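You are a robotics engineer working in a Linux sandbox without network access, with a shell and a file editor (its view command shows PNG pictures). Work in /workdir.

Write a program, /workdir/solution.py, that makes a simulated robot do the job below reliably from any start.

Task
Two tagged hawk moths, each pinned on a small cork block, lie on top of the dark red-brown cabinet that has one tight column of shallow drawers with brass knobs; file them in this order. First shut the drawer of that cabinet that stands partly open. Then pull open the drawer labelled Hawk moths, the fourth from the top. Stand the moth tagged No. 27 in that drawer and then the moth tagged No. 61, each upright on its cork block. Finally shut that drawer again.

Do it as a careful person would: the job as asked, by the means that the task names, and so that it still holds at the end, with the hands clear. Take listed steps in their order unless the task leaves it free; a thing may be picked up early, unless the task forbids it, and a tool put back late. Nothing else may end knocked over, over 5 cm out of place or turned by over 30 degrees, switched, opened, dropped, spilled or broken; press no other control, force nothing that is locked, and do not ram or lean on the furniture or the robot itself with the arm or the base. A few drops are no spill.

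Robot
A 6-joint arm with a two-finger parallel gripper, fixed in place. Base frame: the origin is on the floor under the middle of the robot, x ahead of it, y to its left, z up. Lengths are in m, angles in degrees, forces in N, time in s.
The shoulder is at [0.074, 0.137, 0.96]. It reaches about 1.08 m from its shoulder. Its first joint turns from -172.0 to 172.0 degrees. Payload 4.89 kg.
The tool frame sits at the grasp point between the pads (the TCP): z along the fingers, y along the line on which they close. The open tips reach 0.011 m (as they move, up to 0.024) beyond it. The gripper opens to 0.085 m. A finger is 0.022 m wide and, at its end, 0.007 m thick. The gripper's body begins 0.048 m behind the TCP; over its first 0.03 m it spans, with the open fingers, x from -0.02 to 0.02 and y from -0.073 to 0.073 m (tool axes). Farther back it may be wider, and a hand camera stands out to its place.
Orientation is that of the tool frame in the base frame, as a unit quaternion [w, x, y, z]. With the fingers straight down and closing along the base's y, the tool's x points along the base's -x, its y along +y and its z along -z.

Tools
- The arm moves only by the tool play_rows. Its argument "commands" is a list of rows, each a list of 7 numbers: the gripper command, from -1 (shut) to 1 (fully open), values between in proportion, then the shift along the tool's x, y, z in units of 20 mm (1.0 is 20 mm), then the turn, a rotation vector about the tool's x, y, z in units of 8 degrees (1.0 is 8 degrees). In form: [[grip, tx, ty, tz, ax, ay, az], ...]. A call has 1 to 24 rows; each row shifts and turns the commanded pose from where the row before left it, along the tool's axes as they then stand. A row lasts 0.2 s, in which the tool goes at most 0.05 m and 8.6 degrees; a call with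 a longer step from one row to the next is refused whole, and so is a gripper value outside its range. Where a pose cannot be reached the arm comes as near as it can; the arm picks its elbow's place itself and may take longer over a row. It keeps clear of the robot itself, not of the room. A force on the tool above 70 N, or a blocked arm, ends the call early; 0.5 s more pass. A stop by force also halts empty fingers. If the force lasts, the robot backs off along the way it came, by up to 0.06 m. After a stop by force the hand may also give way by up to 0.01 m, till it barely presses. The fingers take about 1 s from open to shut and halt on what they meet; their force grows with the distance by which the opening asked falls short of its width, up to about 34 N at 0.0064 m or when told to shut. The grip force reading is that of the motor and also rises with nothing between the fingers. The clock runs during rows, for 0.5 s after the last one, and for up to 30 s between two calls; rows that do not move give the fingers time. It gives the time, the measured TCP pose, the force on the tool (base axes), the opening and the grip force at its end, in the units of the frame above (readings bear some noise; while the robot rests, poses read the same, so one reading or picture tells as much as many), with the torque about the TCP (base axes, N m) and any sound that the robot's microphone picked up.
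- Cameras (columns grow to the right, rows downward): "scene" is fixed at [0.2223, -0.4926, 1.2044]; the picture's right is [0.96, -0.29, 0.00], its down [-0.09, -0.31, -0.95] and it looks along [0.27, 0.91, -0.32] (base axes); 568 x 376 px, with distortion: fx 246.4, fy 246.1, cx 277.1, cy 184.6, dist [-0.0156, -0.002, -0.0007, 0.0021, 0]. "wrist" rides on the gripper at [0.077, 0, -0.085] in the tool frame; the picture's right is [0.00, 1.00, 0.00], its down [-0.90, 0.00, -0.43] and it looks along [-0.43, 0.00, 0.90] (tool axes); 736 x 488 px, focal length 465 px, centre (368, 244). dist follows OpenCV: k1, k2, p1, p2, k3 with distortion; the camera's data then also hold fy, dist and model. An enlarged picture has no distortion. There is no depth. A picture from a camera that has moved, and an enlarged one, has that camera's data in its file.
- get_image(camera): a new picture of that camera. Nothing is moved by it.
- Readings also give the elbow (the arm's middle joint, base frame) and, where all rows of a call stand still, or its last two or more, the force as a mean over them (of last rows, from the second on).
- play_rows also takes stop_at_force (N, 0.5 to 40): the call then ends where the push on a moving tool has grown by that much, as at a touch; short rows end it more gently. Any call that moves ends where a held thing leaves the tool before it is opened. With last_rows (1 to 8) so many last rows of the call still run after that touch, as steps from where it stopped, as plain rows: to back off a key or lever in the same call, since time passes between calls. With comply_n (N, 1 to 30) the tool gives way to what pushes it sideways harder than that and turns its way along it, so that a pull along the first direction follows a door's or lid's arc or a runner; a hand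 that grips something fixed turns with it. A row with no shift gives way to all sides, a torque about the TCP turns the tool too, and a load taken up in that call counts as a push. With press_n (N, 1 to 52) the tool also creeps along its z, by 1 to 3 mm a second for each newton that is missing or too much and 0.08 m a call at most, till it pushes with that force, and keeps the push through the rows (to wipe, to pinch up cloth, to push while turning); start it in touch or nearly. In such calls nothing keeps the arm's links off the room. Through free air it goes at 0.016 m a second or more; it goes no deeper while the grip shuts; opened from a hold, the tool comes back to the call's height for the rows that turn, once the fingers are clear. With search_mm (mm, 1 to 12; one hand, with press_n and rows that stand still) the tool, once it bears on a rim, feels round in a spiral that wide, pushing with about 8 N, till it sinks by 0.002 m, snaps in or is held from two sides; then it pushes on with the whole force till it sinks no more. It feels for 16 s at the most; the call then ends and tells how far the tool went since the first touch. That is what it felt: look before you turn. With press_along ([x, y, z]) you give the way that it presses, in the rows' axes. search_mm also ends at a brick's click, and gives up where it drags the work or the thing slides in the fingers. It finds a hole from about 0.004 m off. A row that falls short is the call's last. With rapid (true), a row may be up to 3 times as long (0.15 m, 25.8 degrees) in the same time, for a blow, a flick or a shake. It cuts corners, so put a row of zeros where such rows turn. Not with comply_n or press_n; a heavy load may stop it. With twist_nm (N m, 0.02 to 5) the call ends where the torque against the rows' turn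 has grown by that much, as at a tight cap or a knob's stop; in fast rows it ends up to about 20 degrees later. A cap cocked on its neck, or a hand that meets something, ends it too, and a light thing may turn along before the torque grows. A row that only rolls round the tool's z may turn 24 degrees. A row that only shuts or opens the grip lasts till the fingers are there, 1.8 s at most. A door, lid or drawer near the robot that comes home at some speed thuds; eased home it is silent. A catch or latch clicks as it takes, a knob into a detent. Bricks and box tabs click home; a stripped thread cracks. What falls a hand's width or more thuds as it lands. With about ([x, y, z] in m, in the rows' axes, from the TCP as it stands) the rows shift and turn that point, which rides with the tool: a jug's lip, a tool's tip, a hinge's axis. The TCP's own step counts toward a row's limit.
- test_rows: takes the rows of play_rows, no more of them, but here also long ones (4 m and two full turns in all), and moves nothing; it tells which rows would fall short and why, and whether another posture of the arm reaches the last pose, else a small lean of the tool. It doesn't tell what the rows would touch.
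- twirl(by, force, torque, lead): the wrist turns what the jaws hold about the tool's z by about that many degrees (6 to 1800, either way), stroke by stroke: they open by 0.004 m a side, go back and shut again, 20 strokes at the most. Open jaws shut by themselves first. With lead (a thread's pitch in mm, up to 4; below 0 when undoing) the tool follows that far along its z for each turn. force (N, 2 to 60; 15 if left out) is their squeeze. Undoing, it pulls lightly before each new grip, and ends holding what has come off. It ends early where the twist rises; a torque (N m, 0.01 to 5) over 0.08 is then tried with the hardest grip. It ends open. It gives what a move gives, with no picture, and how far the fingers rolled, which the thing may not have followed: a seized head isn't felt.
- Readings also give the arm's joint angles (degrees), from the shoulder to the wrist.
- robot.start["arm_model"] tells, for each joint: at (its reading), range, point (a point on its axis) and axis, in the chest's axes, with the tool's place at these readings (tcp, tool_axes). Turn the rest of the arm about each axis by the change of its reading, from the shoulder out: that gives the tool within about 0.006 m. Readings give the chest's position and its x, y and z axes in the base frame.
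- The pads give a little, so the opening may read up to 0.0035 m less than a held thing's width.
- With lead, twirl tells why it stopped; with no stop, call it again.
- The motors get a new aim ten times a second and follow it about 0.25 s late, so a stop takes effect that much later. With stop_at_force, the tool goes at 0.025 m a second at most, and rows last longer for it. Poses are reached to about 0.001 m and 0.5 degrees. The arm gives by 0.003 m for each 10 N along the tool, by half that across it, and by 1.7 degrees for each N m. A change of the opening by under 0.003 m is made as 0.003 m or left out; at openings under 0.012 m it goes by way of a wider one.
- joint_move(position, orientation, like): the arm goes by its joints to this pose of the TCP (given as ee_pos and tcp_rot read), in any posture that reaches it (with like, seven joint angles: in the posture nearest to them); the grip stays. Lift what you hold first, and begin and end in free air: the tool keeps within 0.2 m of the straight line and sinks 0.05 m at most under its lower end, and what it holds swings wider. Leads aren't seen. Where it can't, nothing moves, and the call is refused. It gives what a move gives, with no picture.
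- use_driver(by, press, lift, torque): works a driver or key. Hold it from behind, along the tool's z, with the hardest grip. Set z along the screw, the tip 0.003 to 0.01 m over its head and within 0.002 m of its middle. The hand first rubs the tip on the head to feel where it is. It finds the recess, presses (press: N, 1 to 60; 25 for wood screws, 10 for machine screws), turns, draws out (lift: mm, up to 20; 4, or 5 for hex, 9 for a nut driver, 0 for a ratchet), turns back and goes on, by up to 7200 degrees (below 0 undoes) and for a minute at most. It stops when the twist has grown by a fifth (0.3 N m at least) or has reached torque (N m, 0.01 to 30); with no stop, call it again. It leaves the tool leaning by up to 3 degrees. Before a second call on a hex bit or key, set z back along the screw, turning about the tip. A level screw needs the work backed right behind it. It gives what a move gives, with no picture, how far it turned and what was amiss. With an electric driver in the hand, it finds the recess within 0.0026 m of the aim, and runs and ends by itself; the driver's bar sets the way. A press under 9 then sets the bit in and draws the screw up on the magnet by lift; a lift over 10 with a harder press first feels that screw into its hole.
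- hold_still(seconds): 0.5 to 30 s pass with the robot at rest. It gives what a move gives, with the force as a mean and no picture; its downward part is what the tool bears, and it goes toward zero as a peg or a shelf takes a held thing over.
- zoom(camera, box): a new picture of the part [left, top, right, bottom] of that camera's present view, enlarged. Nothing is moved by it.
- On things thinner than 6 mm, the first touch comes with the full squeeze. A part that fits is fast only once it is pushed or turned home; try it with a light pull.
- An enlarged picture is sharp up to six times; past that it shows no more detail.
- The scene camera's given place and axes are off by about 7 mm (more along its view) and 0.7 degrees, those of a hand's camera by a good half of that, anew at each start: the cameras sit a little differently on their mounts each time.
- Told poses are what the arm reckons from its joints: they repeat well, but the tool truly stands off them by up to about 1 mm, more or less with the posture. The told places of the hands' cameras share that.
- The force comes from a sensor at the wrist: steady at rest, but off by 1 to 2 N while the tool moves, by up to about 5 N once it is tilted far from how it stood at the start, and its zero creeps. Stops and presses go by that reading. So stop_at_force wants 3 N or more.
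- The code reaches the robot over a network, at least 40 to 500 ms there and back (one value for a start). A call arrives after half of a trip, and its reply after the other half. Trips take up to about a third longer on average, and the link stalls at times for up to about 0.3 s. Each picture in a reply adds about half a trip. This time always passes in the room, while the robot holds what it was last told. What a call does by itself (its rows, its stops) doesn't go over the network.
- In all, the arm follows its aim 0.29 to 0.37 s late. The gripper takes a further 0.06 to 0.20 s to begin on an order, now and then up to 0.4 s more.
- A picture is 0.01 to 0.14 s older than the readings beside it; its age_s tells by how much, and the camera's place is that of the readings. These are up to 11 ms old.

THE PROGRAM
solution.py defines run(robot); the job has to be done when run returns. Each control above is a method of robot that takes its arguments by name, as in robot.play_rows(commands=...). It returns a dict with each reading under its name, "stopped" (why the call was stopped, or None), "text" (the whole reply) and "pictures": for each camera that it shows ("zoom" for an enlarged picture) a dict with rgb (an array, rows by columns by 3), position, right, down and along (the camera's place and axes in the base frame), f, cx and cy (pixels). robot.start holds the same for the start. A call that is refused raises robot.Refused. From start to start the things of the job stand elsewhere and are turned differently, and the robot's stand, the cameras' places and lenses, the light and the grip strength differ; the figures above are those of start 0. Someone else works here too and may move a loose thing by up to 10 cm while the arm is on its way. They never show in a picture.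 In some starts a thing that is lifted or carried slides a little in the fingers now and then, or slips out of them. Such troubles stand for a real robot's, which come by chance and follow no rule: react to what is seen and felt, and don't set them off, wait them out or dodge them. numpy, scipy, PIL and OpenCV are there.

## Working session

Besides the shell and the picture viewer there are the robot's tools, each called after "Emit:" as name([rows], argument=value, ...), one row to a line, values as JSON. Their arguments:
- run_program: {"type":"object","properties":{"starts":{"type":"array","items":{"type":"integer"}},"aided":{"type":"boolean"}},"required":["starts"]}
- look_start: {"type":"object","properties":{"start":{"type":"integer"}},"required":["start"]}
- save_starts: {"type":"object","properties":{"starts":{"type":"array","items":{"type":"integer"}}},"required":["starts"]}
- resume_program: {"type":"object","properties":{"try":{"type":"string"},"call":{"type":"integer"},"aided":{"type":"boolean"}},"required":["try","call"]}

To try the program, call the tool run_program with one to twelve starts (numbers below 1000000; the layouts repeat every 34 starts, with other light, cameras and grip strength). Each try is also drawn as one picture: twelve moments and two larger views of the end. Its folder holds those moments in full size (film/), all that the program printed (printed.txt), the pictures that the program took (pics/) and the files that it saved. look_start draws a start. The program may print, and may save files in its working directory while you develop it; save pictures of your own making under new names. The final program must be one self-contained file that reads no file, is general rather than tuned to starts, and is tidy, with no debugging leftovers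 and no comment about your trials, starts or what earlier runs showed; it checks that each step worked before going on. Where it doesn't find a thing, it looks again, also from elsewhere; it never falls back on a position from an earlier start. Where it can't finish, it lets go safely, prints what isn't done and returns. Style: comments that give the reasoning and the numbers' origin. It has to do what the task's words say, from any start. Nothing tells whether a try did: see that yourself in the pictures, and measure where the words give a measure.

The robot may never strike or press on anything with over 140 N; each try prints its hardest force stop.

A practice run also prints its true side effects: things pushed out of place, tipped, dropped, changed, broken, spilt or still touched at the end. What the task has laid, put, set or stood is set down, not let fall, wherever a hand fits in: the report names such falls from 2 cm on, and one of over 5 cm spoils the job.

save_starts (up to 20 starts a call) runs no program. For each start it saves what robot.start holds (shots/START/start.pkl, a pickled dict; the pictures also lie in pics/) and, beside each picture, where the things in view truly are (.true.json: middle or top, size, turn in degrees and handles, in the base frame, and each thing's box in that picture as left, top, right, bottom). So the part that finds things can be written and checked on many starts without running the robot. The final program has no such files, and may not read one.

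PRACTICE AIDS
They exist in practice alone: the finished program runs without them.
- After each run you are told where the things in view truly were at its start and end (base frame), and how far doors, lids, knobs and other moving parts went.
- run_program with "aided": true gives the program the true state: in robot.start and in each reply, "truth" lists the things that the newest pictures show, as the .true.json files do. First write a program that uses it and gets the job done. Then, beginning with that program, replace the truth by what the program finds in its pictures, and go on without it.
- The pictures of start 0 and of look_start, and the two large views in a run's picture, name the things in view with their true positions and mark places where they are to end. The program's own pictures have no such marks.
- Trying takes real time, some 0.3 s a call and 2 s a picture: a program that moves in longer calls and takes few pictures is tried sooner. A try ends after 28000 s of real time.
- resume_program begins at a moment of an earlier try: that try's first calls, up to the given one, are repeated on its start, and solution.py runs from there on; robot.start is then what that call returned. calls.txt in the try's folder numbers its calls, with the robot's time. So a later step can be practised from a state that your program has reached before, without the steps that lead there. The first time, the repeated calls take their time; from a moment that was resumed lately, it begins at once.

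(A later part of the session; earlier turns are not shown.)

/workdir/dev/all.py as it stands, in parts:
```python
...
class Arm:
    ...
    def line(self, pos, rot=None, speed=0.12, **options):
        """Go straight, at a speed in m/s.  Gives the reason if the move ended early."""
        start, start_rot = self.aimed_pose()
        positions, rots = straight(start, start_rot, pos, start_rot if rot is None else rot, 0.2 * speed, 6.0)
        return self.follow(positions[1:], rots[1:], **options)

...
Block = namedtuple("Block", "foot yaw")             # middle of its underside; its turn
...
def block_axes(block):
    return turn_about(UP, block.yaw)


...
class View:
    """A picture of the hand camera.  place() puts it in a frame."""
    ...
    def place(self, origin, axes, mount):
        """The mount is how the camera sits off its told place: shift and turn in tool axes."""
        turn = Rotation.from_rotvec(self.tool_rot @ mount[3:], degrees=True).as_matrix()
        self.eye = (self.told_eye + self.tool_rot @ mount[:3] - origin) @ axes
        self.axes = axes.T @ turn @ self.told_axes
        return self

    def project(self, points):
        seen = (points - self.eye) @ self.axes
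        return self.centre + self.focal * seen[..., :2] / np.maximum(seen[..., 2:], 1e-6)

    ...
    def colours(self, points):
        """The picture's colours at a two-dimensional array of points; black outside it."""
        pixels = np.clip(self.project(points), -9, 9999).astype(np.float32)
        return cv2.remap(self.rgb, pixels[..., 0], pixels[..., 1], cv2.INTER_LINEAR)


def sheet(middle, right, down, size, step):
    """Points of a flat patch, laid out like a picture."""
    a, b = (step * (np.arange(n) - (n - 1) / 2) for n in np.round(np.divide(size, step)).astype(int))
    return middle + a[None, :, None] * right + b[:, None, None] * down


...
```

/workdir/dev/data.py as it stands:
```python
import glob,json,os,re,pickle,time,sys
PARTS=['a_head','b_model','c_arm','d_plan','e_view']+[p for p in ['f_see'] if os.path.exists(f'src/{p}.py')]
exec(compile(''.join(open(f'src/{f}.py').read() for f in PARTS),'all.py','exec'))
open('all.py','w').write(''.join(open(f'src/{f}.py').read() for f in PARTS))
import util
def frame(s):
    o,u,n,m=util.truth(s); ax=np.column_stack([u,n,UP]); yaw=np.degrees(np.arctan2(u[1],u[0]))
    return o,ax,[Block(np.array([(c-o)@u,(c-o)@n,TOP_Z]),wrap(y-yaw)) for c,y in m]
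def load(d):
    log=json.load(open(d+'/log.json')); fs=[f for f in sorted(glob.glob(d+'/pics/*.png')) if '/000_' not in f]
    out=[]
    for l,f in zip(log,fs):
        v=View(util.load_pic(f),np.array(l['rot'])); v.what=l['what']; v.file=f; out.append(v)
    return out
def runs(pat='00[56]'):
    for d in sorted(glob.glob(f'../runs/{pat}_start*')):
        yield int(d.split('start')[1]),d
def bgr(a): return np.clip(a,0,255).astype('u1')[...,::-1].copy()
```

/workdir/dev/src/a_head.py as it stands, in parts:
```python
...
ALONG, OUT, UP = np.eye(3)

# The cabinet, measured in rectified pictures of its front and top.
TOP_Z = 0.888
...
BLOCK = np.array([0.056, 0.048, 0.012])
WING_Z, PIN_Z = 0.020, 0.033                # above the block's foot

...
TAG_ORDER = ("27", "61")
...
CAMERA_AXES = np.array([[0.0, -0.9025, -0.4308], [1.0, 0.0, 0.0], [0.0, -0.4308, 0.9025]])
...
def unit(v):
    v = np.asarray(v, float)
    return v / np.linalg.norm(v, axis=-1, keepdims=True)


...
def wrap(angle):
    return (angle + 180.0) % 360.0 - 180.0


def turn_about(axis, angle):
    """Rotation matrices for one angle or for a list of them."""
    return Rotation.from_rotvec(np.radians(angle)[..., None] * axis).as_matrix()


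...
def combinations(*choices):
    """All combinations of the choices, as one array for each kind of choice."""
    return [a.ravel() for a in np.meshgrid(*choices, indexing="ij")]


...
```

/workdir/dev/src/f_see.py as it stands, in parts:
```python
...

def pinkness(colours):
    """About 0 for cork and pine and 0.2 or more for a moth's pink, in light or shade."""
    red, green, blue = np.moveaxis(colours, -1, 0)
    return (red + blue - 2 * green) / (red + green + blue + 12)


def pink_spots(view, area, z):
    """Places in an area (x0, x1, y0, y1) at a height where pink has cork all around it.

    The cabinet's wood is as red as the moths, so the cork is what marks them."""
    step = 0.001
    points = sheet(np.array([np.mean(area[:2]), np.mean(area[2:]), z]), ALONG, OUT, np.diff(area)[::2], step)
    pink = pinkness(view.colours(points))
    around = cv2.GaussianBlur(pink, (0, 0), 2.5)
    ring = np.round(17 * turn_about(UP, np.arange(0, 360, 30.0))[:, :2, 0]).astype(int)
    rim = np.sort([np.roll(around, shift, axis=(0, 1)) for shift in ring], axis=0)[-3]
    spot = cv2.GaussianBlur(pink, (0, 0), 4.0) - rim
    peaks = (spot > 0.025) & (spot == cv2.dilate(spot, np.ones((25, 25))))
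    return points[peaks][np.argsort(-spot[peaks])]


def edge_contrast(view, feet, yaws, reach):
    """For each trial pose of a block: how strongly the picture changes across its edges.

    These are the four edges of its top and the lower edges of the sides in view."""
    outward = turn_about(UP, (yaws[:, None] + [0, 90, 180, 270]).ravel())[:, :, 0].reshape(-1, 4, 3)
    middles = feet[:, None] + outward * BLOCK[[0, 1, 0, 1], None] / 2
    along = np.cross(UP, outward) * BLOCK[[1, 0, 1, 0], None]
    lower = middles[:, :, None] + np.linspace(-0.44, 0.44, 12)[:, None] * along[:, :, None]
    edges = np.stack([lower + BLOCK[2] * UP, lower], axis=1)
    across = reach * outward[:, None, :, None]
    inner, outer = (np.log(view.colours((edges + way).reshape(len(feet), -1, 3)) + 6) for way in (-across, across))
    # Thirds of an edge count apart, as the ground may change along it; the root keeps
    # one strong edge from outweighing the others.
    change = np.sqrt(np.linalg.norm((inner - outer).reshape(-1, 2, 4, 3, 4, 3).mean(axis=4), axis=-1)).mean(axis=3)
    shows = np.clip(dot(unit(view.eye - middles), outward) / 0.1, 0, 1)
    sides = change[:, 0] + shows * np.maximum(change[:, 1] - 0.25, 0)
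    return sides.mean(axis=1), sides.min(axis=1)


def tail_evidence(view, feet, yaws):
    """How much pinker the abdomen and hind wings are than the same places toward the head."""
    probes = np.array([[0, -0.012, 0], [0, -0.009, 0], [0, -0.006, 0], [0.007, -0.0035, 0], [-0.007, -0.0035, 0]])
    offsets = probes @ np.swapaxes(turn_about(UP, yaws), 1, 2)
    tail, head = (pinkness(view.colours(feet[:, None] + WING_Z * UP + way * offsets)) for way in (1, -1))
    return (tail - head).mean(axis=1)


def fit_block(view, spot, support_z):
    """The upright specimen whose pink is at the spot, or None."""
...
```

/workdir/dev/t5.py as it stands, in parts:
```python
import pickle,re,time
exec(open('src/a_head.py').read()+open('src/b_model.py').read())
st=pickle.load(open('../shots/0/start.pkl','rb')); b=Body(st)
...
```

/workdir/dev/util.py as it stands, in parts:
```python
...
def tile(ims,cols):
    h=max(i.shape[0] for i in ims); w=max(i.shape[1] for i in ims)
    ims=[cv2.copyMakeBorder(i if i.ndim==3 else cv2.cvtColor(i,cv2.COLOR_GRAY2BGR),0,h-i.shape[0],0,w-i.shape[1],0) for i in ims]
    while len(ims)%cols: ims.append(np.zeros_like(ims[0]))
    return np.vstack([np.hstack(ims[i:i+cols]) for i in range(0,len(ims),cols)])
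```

```bash
cd /workdir/dev; python3 - <<'E'
p='src/f_see.py'; s=open(p).read()
i=s.index('def pink_spots'); j=s.index('def edge_contrast'); k=s.index('def tail_evidence')
edge=s[j:k]
s=s[:i]+'''def level_sheet(area, z, step):
    """Points over an area (x0, x1, y0, y1) at a height."""
    return sheet(np.array([np.mean(area[:2]), np.mean(area[2:]), z]), ALONG, OUT, np.diff(area)[::2], step)


def likely_blocks(view, area, z):
    """Rough poses of specimens standing at that height, from their colours alone.

    The cabinet's wood is as red as the moths, so it takes both: pink on the abdomen and
    hind wings, and none on the cork around them."""
    step = 0.0015
    pink_parts = [(0, -0.011), (0, -0.005), (0.007, -0.0035), (-0.007, -0.0035)]
    cork_parts = [(x, y) for x in (-0.02, 0.02) for y in (-0.016, 0, 0.016)] + [(0, 0.017)]
    feet = level_sheet(np.add(area, [-0.03, 0.03, -0.03, 0.03]), z, step)
    wings, cork = (cv2.GaussianBlur(pinkness(view.colours(feet + high * UP)), (0, 0), blur)
                   for high, blur in ((WING_Z, 0.7), (BLOCK[2], 1.3)))
    yaws, scores = np.arange(0, 360, 12.0), []
    for axes in turn_about(UP, yaws)[:, :2, :2]:
        pink, plain = ([np.roll(layer, -np.round(axes @ part / step).astype(int), axis=(1, 0)) for part in parts]
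                       for layer, parts in ((wings, pink_parts), (cork, cork_parts)))
        scores.append((np.mean(pink, axis=0) + np.min(pink, axis=0)) / 2 - np.max(plain, axis=0))
    score, yaw = np.max(scores, axis=0), yaws[np.argmax(scores, axis=0)]
    peaks = (score > 0.03) & (score == cv2.dilate(score, np.ones((15, 15))))
    return [(Block(foot, turn), s) for foot, turn, s in zip(feet[peaks], yaw[peaks], score[peaks])]


'''+edge+'''def fit_block(view, block):
    """Fit a block's edges from a rough pose; gives the pose and the faintest side's contrast."""
    foot, yaw = block
    for step, turn, reach in ((0.0015, 4.0, 0.0015), (0.0006, 1.2, 0.001), (0.0002, 0.4, 0.0006)):
        dx, dy, spin = combinations(np.arange(-3, 4), np.arange(-3, 4), np.arange(-5, 6))
        feet, yaws = foot + step * np.column_stack([dx, dy, 0 * dx]), yaw + turn * spin
        score, faintest = edge_contrast(view, feet, yaws, reach)
        best = np.argmax(score)
        foot, yaw = feet[best], yaws[best]
    return Block(foot, wrap(yaw)), faintest[best]
'''
open(p,'w').write(s)
E
cat > t13.py <<'E'
from data import *
cal=pickle.load(open('cal.pkl','rb')); np.set_printoptions(suppress=True,linewidth=200)
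T=[];F=[];M=[];t=time.time();n=0
for s,d in runs():
    o,ax,bl=frame(s); p,m=cal[s]
    for v in load(d):
        if v.what in('lookout','labels'): continue
        v.place(o,ax,m); got=set(); n+=1
        for b0,sc in likely_blocks(v,(-0.29,0.28,-0.46,-0.02),TOP_Z):
            b,wk=fit_block(v,b0)
            k=np.argmin([np.linalg.norm(b.foot-x.foot) for x in bl]); e=np.linalg.norm(b.foot-bl[k].foot)*1000; a=abs(wrap(b.yaw-bl[k].yaw))
            if e<4 and a<3: T.append((sc,wk,e,a,np.linalg.norm(b0.foot-b.foot)*1000,abs(wrap(b0.yaw-b.yaw)),s)); got.add(k)
            else: F.append((sc,wk,e,a,s))
        for k,x in enumerate(bl):
            px=v.project(x.foot+0.02*UP)
            if k not in got and (px>30).all() and (px<[706,458]).all(): M.append((s,v.what,k))
T=np.array(T);F=np.array(F); print(len(T),len(F),(time.time()-t)/n)
print(np.percentile(T[:,:6],[0,2,10,50,90,100],axis=0).round(2)); print(T[np.argsort(T[:,1])][:6].round(2))
print('false by score\n',F[np.argsort(-F[:,0])][:5].round(2),'\nby edge\n',F[np.argsort(-F[:,1])][:5].round(2)); print(M)
E
OMP_NUM_THREADS=1 python3 t13.py
```

```text
87 901 0.5892123197897886
[[ 0.04  0.2   0.11  0.    0.22  0.  ]
 [ 0.08  0.42  0.24  0.    0.37  0.  ]
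 [ 0.12  0.7   0.52  0.    0.77  0.64]
 [ 0.13  1.04  1.05  0.2   1.8   4.  ]
 [ 0.13  1.28  1.94  0.6   3.14 12.  ]
 [ 0.15  1.4   3.3   1.4   7.98 20.4 ]]
[[ 0.13  0.2   1.88  1.    2.34  2.   43.  ]
 [ 0.04  0.29  1.17  0.    1.55  4.   36.  ]
 [ 0.12  0.47  0.16  0.2   1.75  0.8   0.  ]
 [ 0.11  0.47  1.19  0.    2.28  2.   62.  ]
 [ 0.12  0.62  0.74  0.6   2.38  2.4   0.  ]
 [ 0.07  0.64  0.75  0.    7.98 12.   36.  ]]
false by score
 [[  0.35   0.34  35.16 145.4   65.  ]
 [  0.34   0.13 126.53  65.4   66.  ]
 [  0.32   0.16  80.52  60.6    5.  ]
 [  0.31   0.27 126.17 151.4   66.  ]
 [  0.3    0.24 137.99 132.2   64.  ]] 
by edge
 [[  0.13   1.34   2.19 179.4   65.  ]
 [  0.12   1.29   0.45 179.8   62.  ]
 [  0.13   1.23   1.22 179.4    0.  ]
 [  0.12   1.21   0.36 179.8   47.  ]
 [  0.12   1.19   0.62 179.2   36.  ]]
[(0, 'tagfull1', 1), (0, 'tag1', 1), (5, 'tagfull1', 0), (36, 'tagfull0', 0), (36, 'tagfull1', 0), (47, 'top', 0), (47, 'top', 1), (47, 'tagfull0', 1), (47, 'tag0', 0), (47, 'tagfull1', 0), (48, 'top', 0), (62, 'top', 1), (62, 'tagfull1', 1), (62, 'tag1', 1), (64, 'tag0', 0), (65, 'top', 0), (65, 'tagfull0', 0), (65, 'tag0', 0), (66, 'tagfull0', 0)]
```

```bash
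cd /workdir/dev; cat > t14.py <<'E'
from data import *
cal=pickle.load(open('cal.pkl','rb')); ims=[];acc=[]
for s,d in runs():
    o,ax,bl=frame(s); p,m=cal[s]
    for v in load(d):
        if v.what not in('tag0','tag1','top'): continue
        v.place(o,ax,m)
        for k,x in enumerate(bl):
            b,wk=fit_block(v,x)
            if wk<0.7: continue
            A=block_axes(b); c=v.colours(sheet(b.foot+WING_Z*UP,A[:,0],-A[:,1],(0.07,0.06),0.0004))
            acc.append(c/c.mean())
            if s in(0,42,65,62): ims.append(np.vstack([bgr(c*100/c.mean()),bgr(np.repeat(pinkness(c)[...,None],3,2)*600+60)]))
c=np.mean(acc,0)*100; big=cv2.resize(np.hstack([bgr(c),bgr(np.repeat(pinkness(c)[...,None],3,2)*600+60)]),None,fx=4,fy=4)
for x in range(-30,31,10): big[:,int(350+x*10)]=big[:,int(1050+x*10)]=(255,255,0)
for y in range(-20,21,10): big[int(300+y*10)]=(255,255,0)
cv2.imwrite('t.png',util.tile([util.tile(ims[:16],8),big],1))
E
OMP_NUM_THREADS=1 python3 t14.py
```

```text
(no output)
```

View /workdir/dev/t.png

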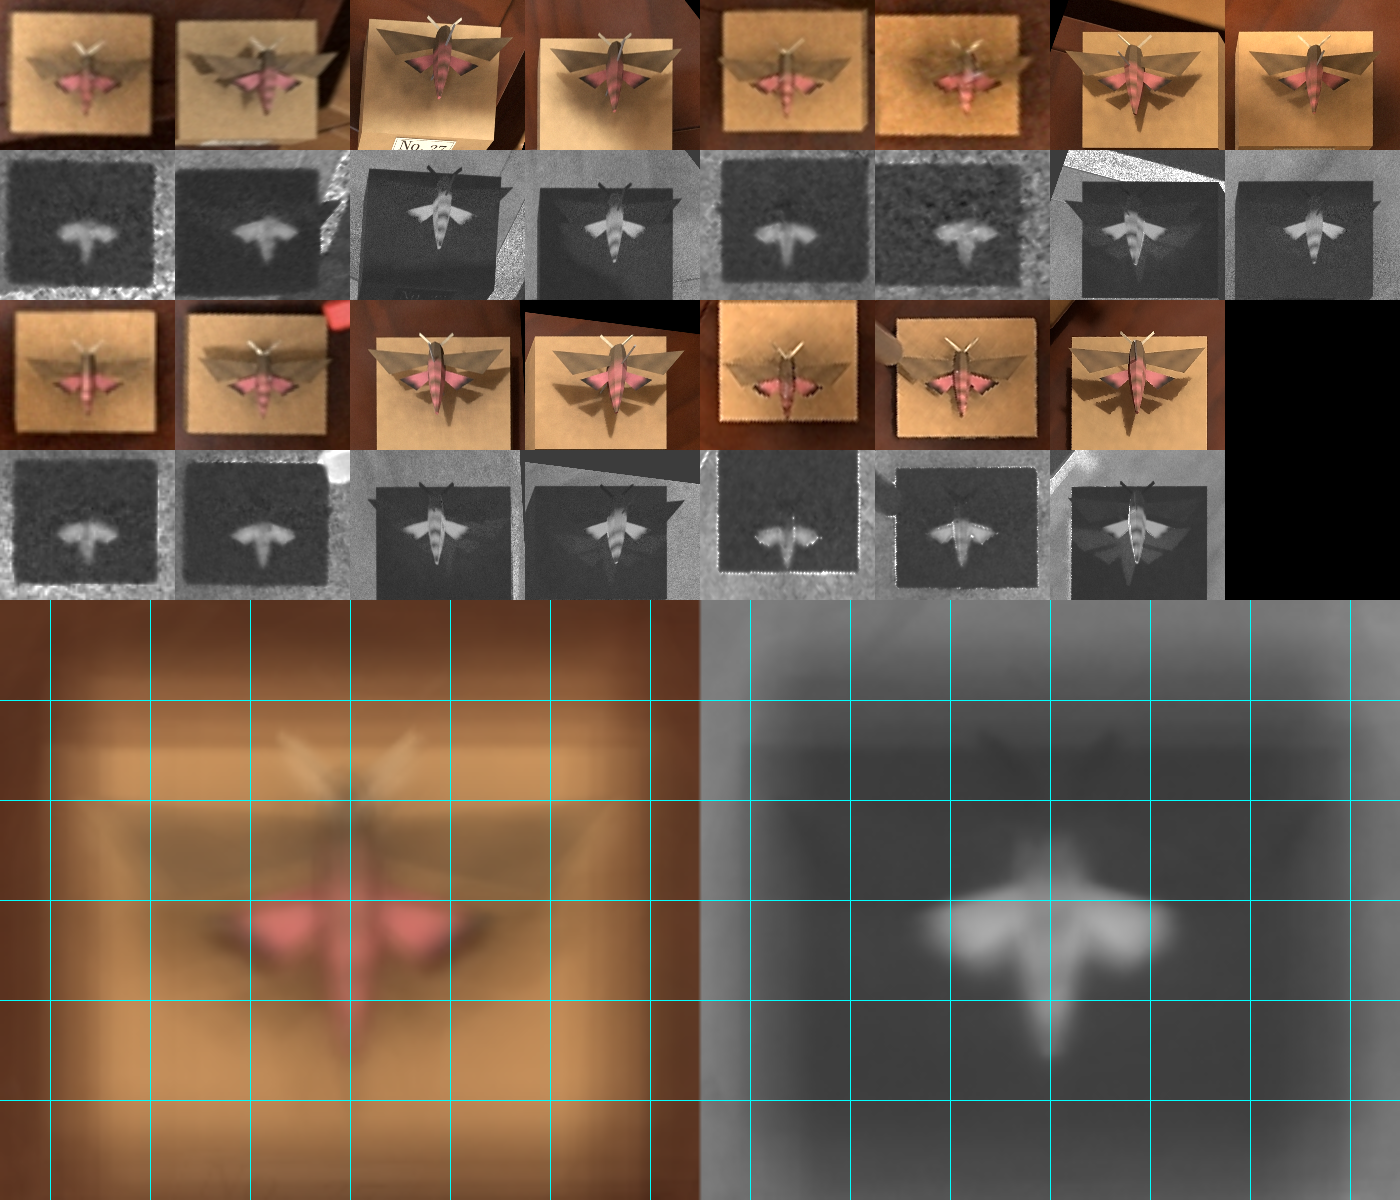

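```bash
cd /workdir/dev; python3 - <<'E'
p='src/a_head.py'; s=open(p).read()
s=s.replace("WING_Z, PIN_Z = 0.020, 0.033 ","WING_Z, PIN_Z = 0.022, 0.034 ")
open(p,'w').write(s)
p='src/f_see.py'; s=open(p).read()
i=s.index('def pinkness'); j=s.index('def edge_contrast'); k=s.index('def fit_block')
edge=s[j:k]
s=s[:i]+'''# In a specimen's own frame: the abdomen and hind wings, and bare cork around them.
PINK_PARTS = np.array([(0, -0.010, WING_Z), (0, -0.005, WING_Z), (0.007, -0.003, WING_Z), (-0.007, -0.003, WING_Z)])
CORK_PARTS = np.array([(x, y, BLOCK[2]) for x in (-0.02, 0, 0.02) for y in (-0.016, 0, 0.017) if x or y > 0])


def pinkness(colours):
    """About 0 for cork and pine and 0.15 for a moth's pink, in light or shade."""
    red, green, blue = np.moveaxis(colours, -1, 0)
    return np.minimum((red + blue - 2 * green) / (red + green + blue + 12), 0.17)


def level_sheet(area, z, step):
    """Points over an area (x0, x1, y0, y1) at a height."""
    return sheet(np.array([np.mean(area[:2]), np.mean(area[2:]), z]), ALONG, OUT, np.diff(area)[::2], step)


def likely_blocks(view, area, z):
    """Rough poses of specimens standing at that height, from their colours alone.

    The cabinet's wood is nearly as pink as the moths, so it takes all of this: pink on
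    the moth, none on the cork around it, and about as much light on both."""
    step = 0.0015
    feet = level_sheet(np.add(area, [-0.03, 0.03, -0.03, 0.03]), z, step)
    layers = []
    for parts in (PINK_PARTS, CORK_PARTS):
        colours = cv2.GaussianBlur(view.colours(feet + parts[0, 2] * UP), (0, 0), 0.8)
        layers.append((np.stack([pinkness(colours), np.log(colours.sum(axis=-1) + 12)]), parts))
    yaws, scores = np.arange(0, 360, 12.0), []
    for axes in turn_about(UP, yaws):
        moth, cork = (np.array([np.roll(layer, -np.round(axes @ part / step).astype(int)[:2], axis=(2, 1))
                                for part in parts]) for layer, parts in layers)
        lit_alike = np.abs(moth[:, 1].mean(axis=0) - cork[:, 1].mean(axis=0)) < 0.7
        scores.append(lit_alike * (moth[:, 0].min(axis=0) - cork[:, 0].max(axis=0)))
    score, yaw = np.max(scores, axis=0), yaws[np.argmax(scores, axis=0)]
    peaks = (score > 0.055) & (score == cv2.dilate(score, np.ones((15, 15))))
    return [(Block(foot, turn), s) for foot, turn, s in zip(feet[peaks], yaw[peaks], score[peaks])]


'''+edge+'''def fit_block(view, block):
    """Fit a block's edges from a rough pose; gives the pose and the faintest side's contrast."""
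    foot, yaw = block
    for step, turn, reach in ((0.002, 4.0, 0.0015), (0.0007, 1.2, 0.001), (0.0002, 0.4, 0.0006)):
        dx, dy, spin = combinations(np.arange(-3, 4), np.arange(-3, 4), np.arange(-5, 6))
        feet, yaws = foot + step * np.column_stack([dx, dy, 0 * dx]), yaw + turn * spin
        score, faintest = edge_contrast(view, feet, yaws, reach)
        best = np.argmax(score)
        foot, yaw = feet[best], yaws[best]
    # The edges fit both ways round; the pink is toward the tail.
    yaws = wrap(np.array([yaw, yaw + 180]))
    pink = pinkness(view.colours(foot + PINK_PARTS @ np.swapaxes(turn_about(UP, yaws), 1, 2))).mean(axis=1)
    return Block(foot, yaws[np.argmax(pink)]), faintest[best], abs(pink[0] - pink[1])
'''
open(p,'w').write(s)
E
sed -i 's/b,wk=fit_block(v,b0)/b,wk,tl=fit_block(v,b0)/; s/abs(wrap(b0.yaw-b.yaw)),s))/tl,s))/; s/F.append((sc,wk,e,a,s))/F.append((sc,wk,e,a,tl,s))/' t13.py; OMP_NUM_THREADS=1 python3 t13.py
```

```text
90 180 0.39692112727042955
[[0.06 0.16 0.11 0.   0.   0.08]
 [0.07 0.27 0.18 0.   0.41 0.1 ]
 [0.1  0.67 0.45 0.   0.72 0.12]
 [0.11 1.04 1.03 0.2  1.87 0.14]
 [0.13 1.3  2.03 0.6  3.   0.16]
 [0.14 1.43 3.31 2.6  8.71 0.16]]
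[[ 0.07  0.16  1.92  2.6   2.69  0.13 62.  ]
 [ 0.12  0.2   1.88  1.    2.31  0.14 43.  ]
 [ 0.06  0.29  1.17  0.    4.52  0.08 36.  ]
 [ 0.09  0.47  1.19  0.    1.14  0.15 62.  ]
 [ 0.11  0.48  0.17  0.2   1.    0.15  0.  ]
 [ 0.07  0.56  0.27  1.    6.12  0.13  0.  ]]
false by score
 [[  0.15   0.31 137.81 163.4    0.    64.  ]
 [  0.15   0.26  42.56  14.2    0.11  42.  ]
 [  0.15   0.32  42.58 172.6    0.02  62.  ]
 [  0.15   0.17  23.34  48.6    0.04   5.  ]
 [  0.15   0.22 153.21 138.2    0.07   0.  ]] 
by edge
 [[  0.12   0.72   5.85 176.6    0.1    0.  ]
 [  0.09   0.64  37.5  174.2    0.01  66.  ]
 [  0.11   0.58  26.3  178.4    0.    62.  ]
 [  0.11   0.57  28.31 136.4    0.09  66.  ]
 [  0.06   0.52  32.78 179.6    0.03  62.  ]]
[(0, 'tagfull0', 0), (0, 'tag0', 0), (0, 'tag1', 1), (5, 'tagfull1', 0), (5, 'tagfull1', 1), (5, 'tag1', 1), (36, 'tagfull1', 0), (42, 'tagfull1', 1), (47, 'top', 0), (47, 'top', 1), (47, 'tagfull0', 0), (47, 'tagfull0', 1), (47, 'tag0', 0), (48, 'top', 0), (65, 'top', 0), (66, 'tag0', 0)]
```

```bash
cd /workdir/dev; python3 - <<'E'
p='src/f_see.py'; s=open(p).read()
s=s.replace("for x in (-0.02, 0, 0.02) for y in (-0.016, 0, 0.017) if x or y > 0])","for x in (-0.02, 0.02) for y in (-0.016, 0, 0.016)])")
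s=s.replace("""    foot, yaw = block
""","""    foot, yaw = block.foot - 0.003 * block_axes(block)[:, 1], block.yaw       # from the pink's middle
""")
s=s.replace("combinations(np.arange(-3, 4), np.arange(-3, 4), np.arange(-5, 6))","combinations(np.arange(-4, 5), np.arange(-4, 5), np.arange(-5, 6))")
s=s.replace("((0.002, 4.0, 0.0015), (0.0007, 1.2, 0.001), (0.0002, 0.4, 0.0006))","((0.002, 4.0, 0.0015), (0.0005, 1.0, 0.0008))")
open(p,'w').write(s)
E
OMP_NUM_THREADS=1 python3 t13.py
cat > t15.py <<'E'
from data import *
cal=pickle.load(open('cal.pkl','rb')); ims=[]; tags=[]
for s,d in runs():
    o,ax,bl=frame(s); p,m=cal[s]
    for v in load(d):
        if v.what not in('tag0','tag1'): continue
        v.place(o,ax,m); k=int(v.what[3]); b,wk,tl=fit_block(v,bl[k])
        A=block_axes(b); c=v.colours(sheet(b.foot+A@[0,-BLOCK[1]/2,0.006],A[:,0],-UP,(0.036,0.016),0.0001))
        im=bgr(c*200/np.percentile(c,90)); cv2.putText(im,f'{s} {k} {unit(v.eye-b.foot)@-A[:,1]:.2f} {np.percentile(c,90):.0f}',(2,12),0,0.45,(0,255,0)); ims.append(im); tags.append((s,k,c))
pickle.dump(tags,open('tags.pkl','wb'))
cv2.imwrite('t.png',util.tile(ims,5))
E
OMP_NUM_THREADS=1 python3 t15.py
```

```text
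93 273 0.5780391601415781
[[0.06 0.22 0.13 0.   0.1  0.08]
 [0.09 0.46 0.15 0.   0.53 0.1 ]
 [0.1  0.84 0.46 0.   0.89 0.12]
 [0.12 1.16 1.11 0.   2.12 0.14]
 [0.13 1.32 1.96 1.   3.47 0.15]
 [0.14 1.41 3.5  1.   8.41 0.17]]
[[ 0.12  0.22  1.93  0.    2.24  0.14 43.  ]
 [ 0.06  0.29  0.93  0.    4.73  0.08 36.  ]
 [ 0.09  0.49  1.23  0.    1.26  0.15 62.  ]
 [ 0.11  0.49  0.5   0.    1.25  0.15  0.  ]
 [ 0.07  0.64  0.45  1.    6.16  0.13  0.  ]
 [ 0.1   0.7   1.13  1.    2.43  0.13  0.  ]]
false by score
 [[  0.16   0.22  37.49 175.     0.06  42.  ]
 [  0.16   0.29 135.01 159.     0.    64.  ]
 [  0.15   0.12  40.09 174.     0.02  62.  ]
 [  0.15   0.19  23.06  49.     0.04   5.  ]
 [  0.15   0.29 169.42  48.     0.06   0.  ]] 
by edge
 [[  0.12   0.75   5.86 177.     0.11   0.  ]
 [  0.11   0.68  25.39   5.     0.01  62.  ]
 [  0.13   0.66 203.02 170.     0.    42.  ]
 [  0.13   0.61  26.18 179.     0.02  63.  ]
 [  0.08   0.59  28.4   43.     0.1   42.  ]]
[(0, 'tagfull0', 0), (0, 'tag0', 0), (0, 'tag1', 1), (5, 'tagfull1', 0), (36, 'tagfull1', 0), (47, 'top', 0), (47, 'top', 1), (47, 'tagfull0', 0), (47, 'tagfull0', 1), (48, 'top', 0), (62, 'top', 1), (65, 'top', 0), (66, 'tag0', 0)]
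```

View /workdir/dev/t.png

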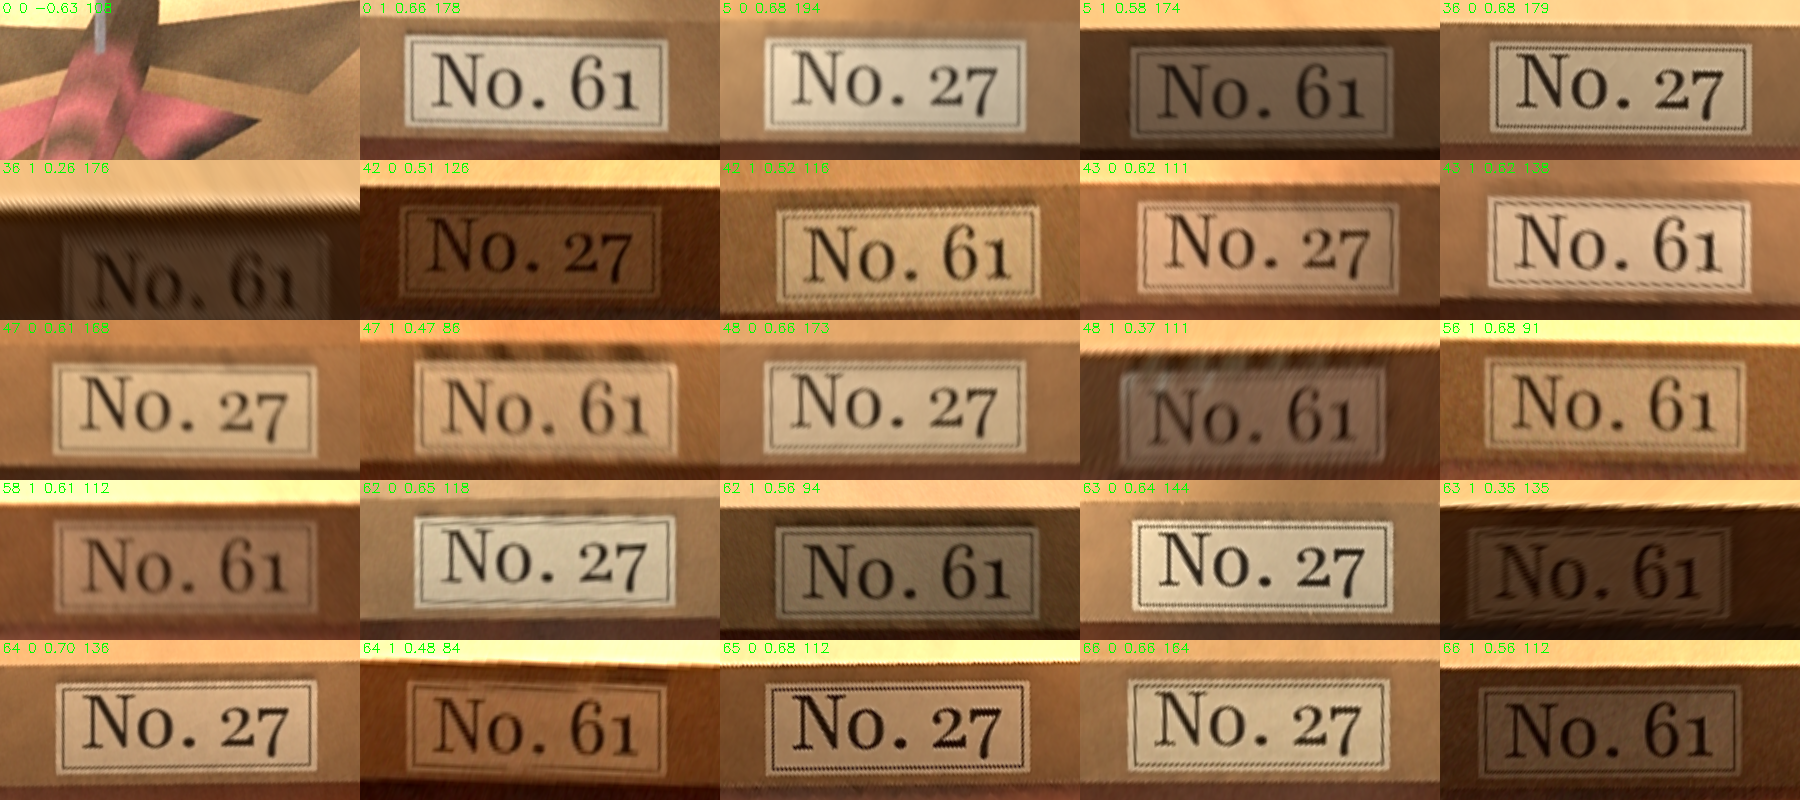

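```bash
cd /workdir/dev; cat > t16.py <<'E'
from data import *
tags=pickle.load(open('tags.pkl','rb'))[1:]
def ink(c):
    g=np.log(cv2.GaussianBlur(c.sum(-1),(0,0),1)+10); d=cv2.morphologyEx(g,cv2.MORPH_CLOSE,np.ones((19,19)))-g; return d
ref={}
for s,k,c in tags:
    if s==63 and k==0: r=ink(c)[44:116,68:296]
acc={0:[],1:[]}
for s,k,c in tags:
    d=ink(c); m=cv2.matchTemplate(d[:,:200],r[:,:110],cv2.TM_CCOEFF_NORMED); _,v,_,(x,y)=cv2.minMaxLoc(m)
    if v>0.8: p=d[y:y+72,x:x+228]; acc[k].append(p/np.percentile(p,98))
A=[cv2.resize(np.mean(acc[k],0),(57,18),interpolation=cv2.INTER_AREA) for k in (0,1)]
print(len(acc[0]),len(acc[1]))
for a,b in zip(*A): print(''.join('#' if v>0.5 else '+' if v>0.25 else '.' for v in np.r_[(a[:32]+b[:32])/2,a[32:],b[32:]]))
E
python3 t16.py
```

```text
11 13
..................................................................................
..................................................................................
...++++.....+++..................................................++.+.............
....+###....+#..................................................++..++............
.....++#+....+.................................................+#...+#............
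.....+.##....+.................................................##....+............
.....+.+#+...+....++++++...............+.+#+...#######.........##.........++#.....
.....+..##...+...+#...+#+.............#...##+.+#######........+##..++.....+##.....
.....+..+##..+...##....##............+#...+#+..#....++........+##...+#.....##+....
.....+...##+.+..+#+....##.............+...##........+.........+##...+#+....+#+....
.....+....##++..+#+....##.................#+.......++.........+#+....##....+#+....
.....+....+##+..+#+....##................++.......+#..........+#+....##....+#+....
.....+.....##+...#+....##...............+.........#+...........##...+#+....+#+....
....++.....+##...##....#+...+#+........++..+#+....#............+#...+#+....##+....
....+#+.....#+....#+..+#....##+.......#######+...+#.............#+..++.....##+....
....++.............+++......++........+++++++....##..............+++.......+++....
.................................................##...............................
.................................................##...............................
```

```bash
cd /workdir/dev; cat >> src/f_see.py <<'E'


# The tags' lettering at 0.4 mm a character: "No.", "27" and "61".
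LETTERING = """
   ++++     +++                 |                       |                 ++ +
    +###    +#                  |                       |                ++  ++
     ++#+    +                  |                       |               +#   +#
     + ##    +                  |                       |               ##    +
"""
E
python3 - <<'E'
rows="""...++++.....+++..................................................++.+.............
....+###....+#..................................................++..++............
.....++#+....+.................................................+#...+#............
.....+.##....+.................................................##....+............
.....+.+#+...+....++++++...............+.+#+...#######.........##.........++#.....
.....+..##...+...+#...+#+.............#...##+.+#######........+##..++.....+##.....
.....+..+##..+...##....##............+#...+#+..#....++........+##...+#.....##+....
.....+...##+.+..+#+....##.............+...##........+.........+##...+#+....+#+....
.....+....##++..+#+....##.................#+.......++.........+#+....##....+#+....
.....+....+##+..+#+....##................++.......+#..........+#+....##....+#+....
.....+.....##+...#+....##...............+.........#+...........##...+#+....+#+....
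....++.....+##...##....#+...+#+........++..+#+....#............+#...+#+....##+....
....+#+.....#+....#+..+#....##+.......#######+...+#.............#+..++.....##+....
....++.............+++......++........+++++++....##..............+++.......+++....
.................................................##...............................
.................................................##...............................""".split('\n')
art='\n'.join('    '+r[2:35].replace('.','.')+' '+(r[35:56])+' '+(r[57+3:57+24]) for r in rows)
p='src/f_see.py'; s=open(p).read(); s=s[:s.index("# The tags' lettering")]
s+='''# The tags' lettering at 0.4 mm a character: "No.", then each number of TAG_ORDER.
LETTERING = """
'''+art+'''
"""


def tag_corners(block):
    x, z = combinations([-0.013, 0.013], [0.002, 0.010])
    return block.foot + np.column_stack([x, np.full(4, -BLOCK[1] / 2 - 0.001), z]) @ block_axes(block).T


def read_tag(view, block):
    """The number on a specimen's tag, or None if it is not plainly one of the two."""
    rows = [[[".+#".index(mark) for mark in word] for word in line.split()] for line in LETTERING.strip().split("\\n")]
    prefix, *numbers = (np.array(word, np.float32) for word in zip(*rows))
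    texts = [cv2.GaussianBlur(cv2.resize(np.hstack([prefix, number]), None, fx=2, fy=2), (0, 0), 1.2)
             for number in numbers]
    best, digits = 0.55, None
    # Seen at a slant, a degree's error in the block's turn tilts the writing by several.
    for yaw in block.yaw + np.arange(-3, 3.1, 0.75):
        face = sheet(tag_corners(block).mean(axis=0), turn_about(UP, yaw)[:, 0], -UP, (0.04, 0.028), 0.0002)
        light = np.log(cv2.GaussianBlur(view.colours(face).sum(axis=-1), (0, 0), 0.8) + 10)
        ink = cv2.morphologyEx(light, cv2.MORPH_CLOSE, np.ones((9, 9))) - light
        for text in texts:
            _, match, _, (left, top) = cv2.minMaxLoc(cv2.matchTemplate(ink, text, cv2.TM_CCOEFF_NORMED))
            if match > best:
                best, digits = match, ink[top:top + len(text), left:left + text.shape[1]][:, 2 * prefix.shape[1]:]
    if digits is None:
        return None
    matches = [np.corrcoef(digits.ravel(), text[:, 2 * prefix.shape[1]:].ravel())[0, 1] for text in texts]
    global DBG; DBG = (best, *matches)
    return TAG_ORDER[np.argmax(matches)] if max(matches) > max(0.55, min(matches) + 0.25) else None
'''
open(p,'w').write(s); print(art)
E
cat > t17.py <<'E'
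from data import *
import data
cal=pickle.load(open('cal.pkl','rb')); out=[]; rng=np.random.default_rng(0)
for s,d in runs():
    o,ax,bl=frame(s); p,m=cal[s]
    for v in load(d):
        if v.what not in('tag0','tag1'): continue
        v.place(o,ax,m); k=int(v.what[3]); data.DBG=(0,0,0)
        b=Block(bl[k].foot+[*rng.normal(0,0.001,2),0],bl[k].yaw+rng.normal(0,1))
        r=read_tag(v,b); dbg=data.DBG; bad=read_tag(v,Block(b.foot,b.yaw+180))
        out.append(f'{s}/{k}:{r}({dbg[0]:.2f} {dbg[1]:.2f} {dbg[2]:.2f}){bad or ""}')
print(' '.join(out))
E
OMP_NUM_THREADS=1 python3 t17.py
```

```text
    .++++.....+++.................... ..................... .....++.+............
    ..+###....+#..................... ..................... ....++..++...........
    ...++#+....+..................... ..................... ...+#...+#...........
    ...+.##....+..................... ..................... ...##....+...........
    ...+.+#+...+....++++++........... ....+.+#+...#######.. ...##.........++#....
    ...+..##...+...+#...+#+.......... ...#...##+.+#######.. ..+##..++.....+##....
    ...+..+##..+...##....##.......... ..+#...+#+..#....++.. ..+##...+#.....##+...
    ...+...##+.+..+#+....##.......... ...+...##........+... ..+##...+#+....+#+...
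    ...+....##++..+#+....##.......... .......#+.......++... ..+#+....##....+#+...
    ...+....+##+..+#+....##.......... ......++.......+#.... ..+#+....##....+#+...
    ...+.....##+...#+....##.......... .....+.........#+.... ...##...+#+....+#+...
    ..++.....+##...##....#+...+#+.... ....++..+#+....#..... ...+#...+#+....##+...
    ..+#+.....#+....#+..+#....##+.... ...#######+...+#..... ....#+..++.....##+...
    ..++.............+++......++..... ...+++++++....##..... .....+++.......+++...
    ................................. ..............##..... .....................
    ................................. ..............##..... .....................
0/0:27(0.91 0.92 0.31) 0/1:61(0.90 0.32 0.89) 5/0:27(0.93 0.93 0.32) 5/1:61(0.92 0.34 0.92) 36/0:27(0.90 0.91 0.31) 36/1:61(0.87 0.33 0.85) 42/0:27(0.89 0.87 0.25) 42/1:61(0.90 0.29 0.89) 43/0:27(0.90 0.92 0.30) 43/1:61(0.92 0.33 0.90) 47/0:27(0.91 0.89 0.29) 47/1:61(0.91 0.33 0.90) 48/0:27(0.91 0.91 0.29) 48/1:61(0.86 0.27 0.84) 56/1:61(0.88 0.31 0.82) 58/1:61(0.93 0.33 0.92) 62/0:27(0.91 0.89 0.30) 62/1:61(0.89 0.33 0.90) 63/0:27(0.87 0.91 0.31) 63/1:61(0.89 0.30 0.85) 64/0:27(0.91 0.91 0.28) 64/1:61(0.90 0.29 0.91) 65/0:27(0.86 0.83 0.25) 66/0:27(0.91 0.90 0.29) 66/1:61(0.89 0.33 0.91)
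```

```bash
cd /workdir/dev; cat > t18.py <<'E'
from data import *
d=pickle.load(open('../runs/004_start0/drawer.pkl','rb')); pic=d['pictures']['wrist']
cal=pickle.load(open('cal.pkl','rb')); o,ax,bl=frame(0)
A=np.column_stack([pic[k] for k in('right','down','along')])
v=View(pic,A@CAMERA_AXES.T).place(o,ax,cal[0][1]); print(v.eye)
z=0.614; step=0.001
feet=level_sheet((-0.28,0.28,-0.03,0.3),z,step)
c=v.colours(feet+WING_Z*UP)
l=np.log(cv2.GaussianBlur(c,(0,0),0.8)+10)
det=np.linalg.norm(l-cv2.GaussianBlur(l,(0,0),3),axis=-1)
ch=l-l.mean(-1,keepdims=True); chd=np.linalg.norm(ch-np.median(ch[60:-60,60:-60],axis=(0,1)),axis=-1)
g=lambda a,k: bgr(np.repeat(a[...,None],3,2)*k)
cv2.imwrite('t.png',cv2.resize(util.tile([bgr(c),g(det,1000),g(cv2.GaussianBlur(det,(0,0),8),1500),g(chd,600)],2),None,fx=1.5,fy=1.5))
E
OMP_NUM_THREADS=1 python3 t18.py
```

```text
[-0.04799651  0.29835499  1.09599248]
```

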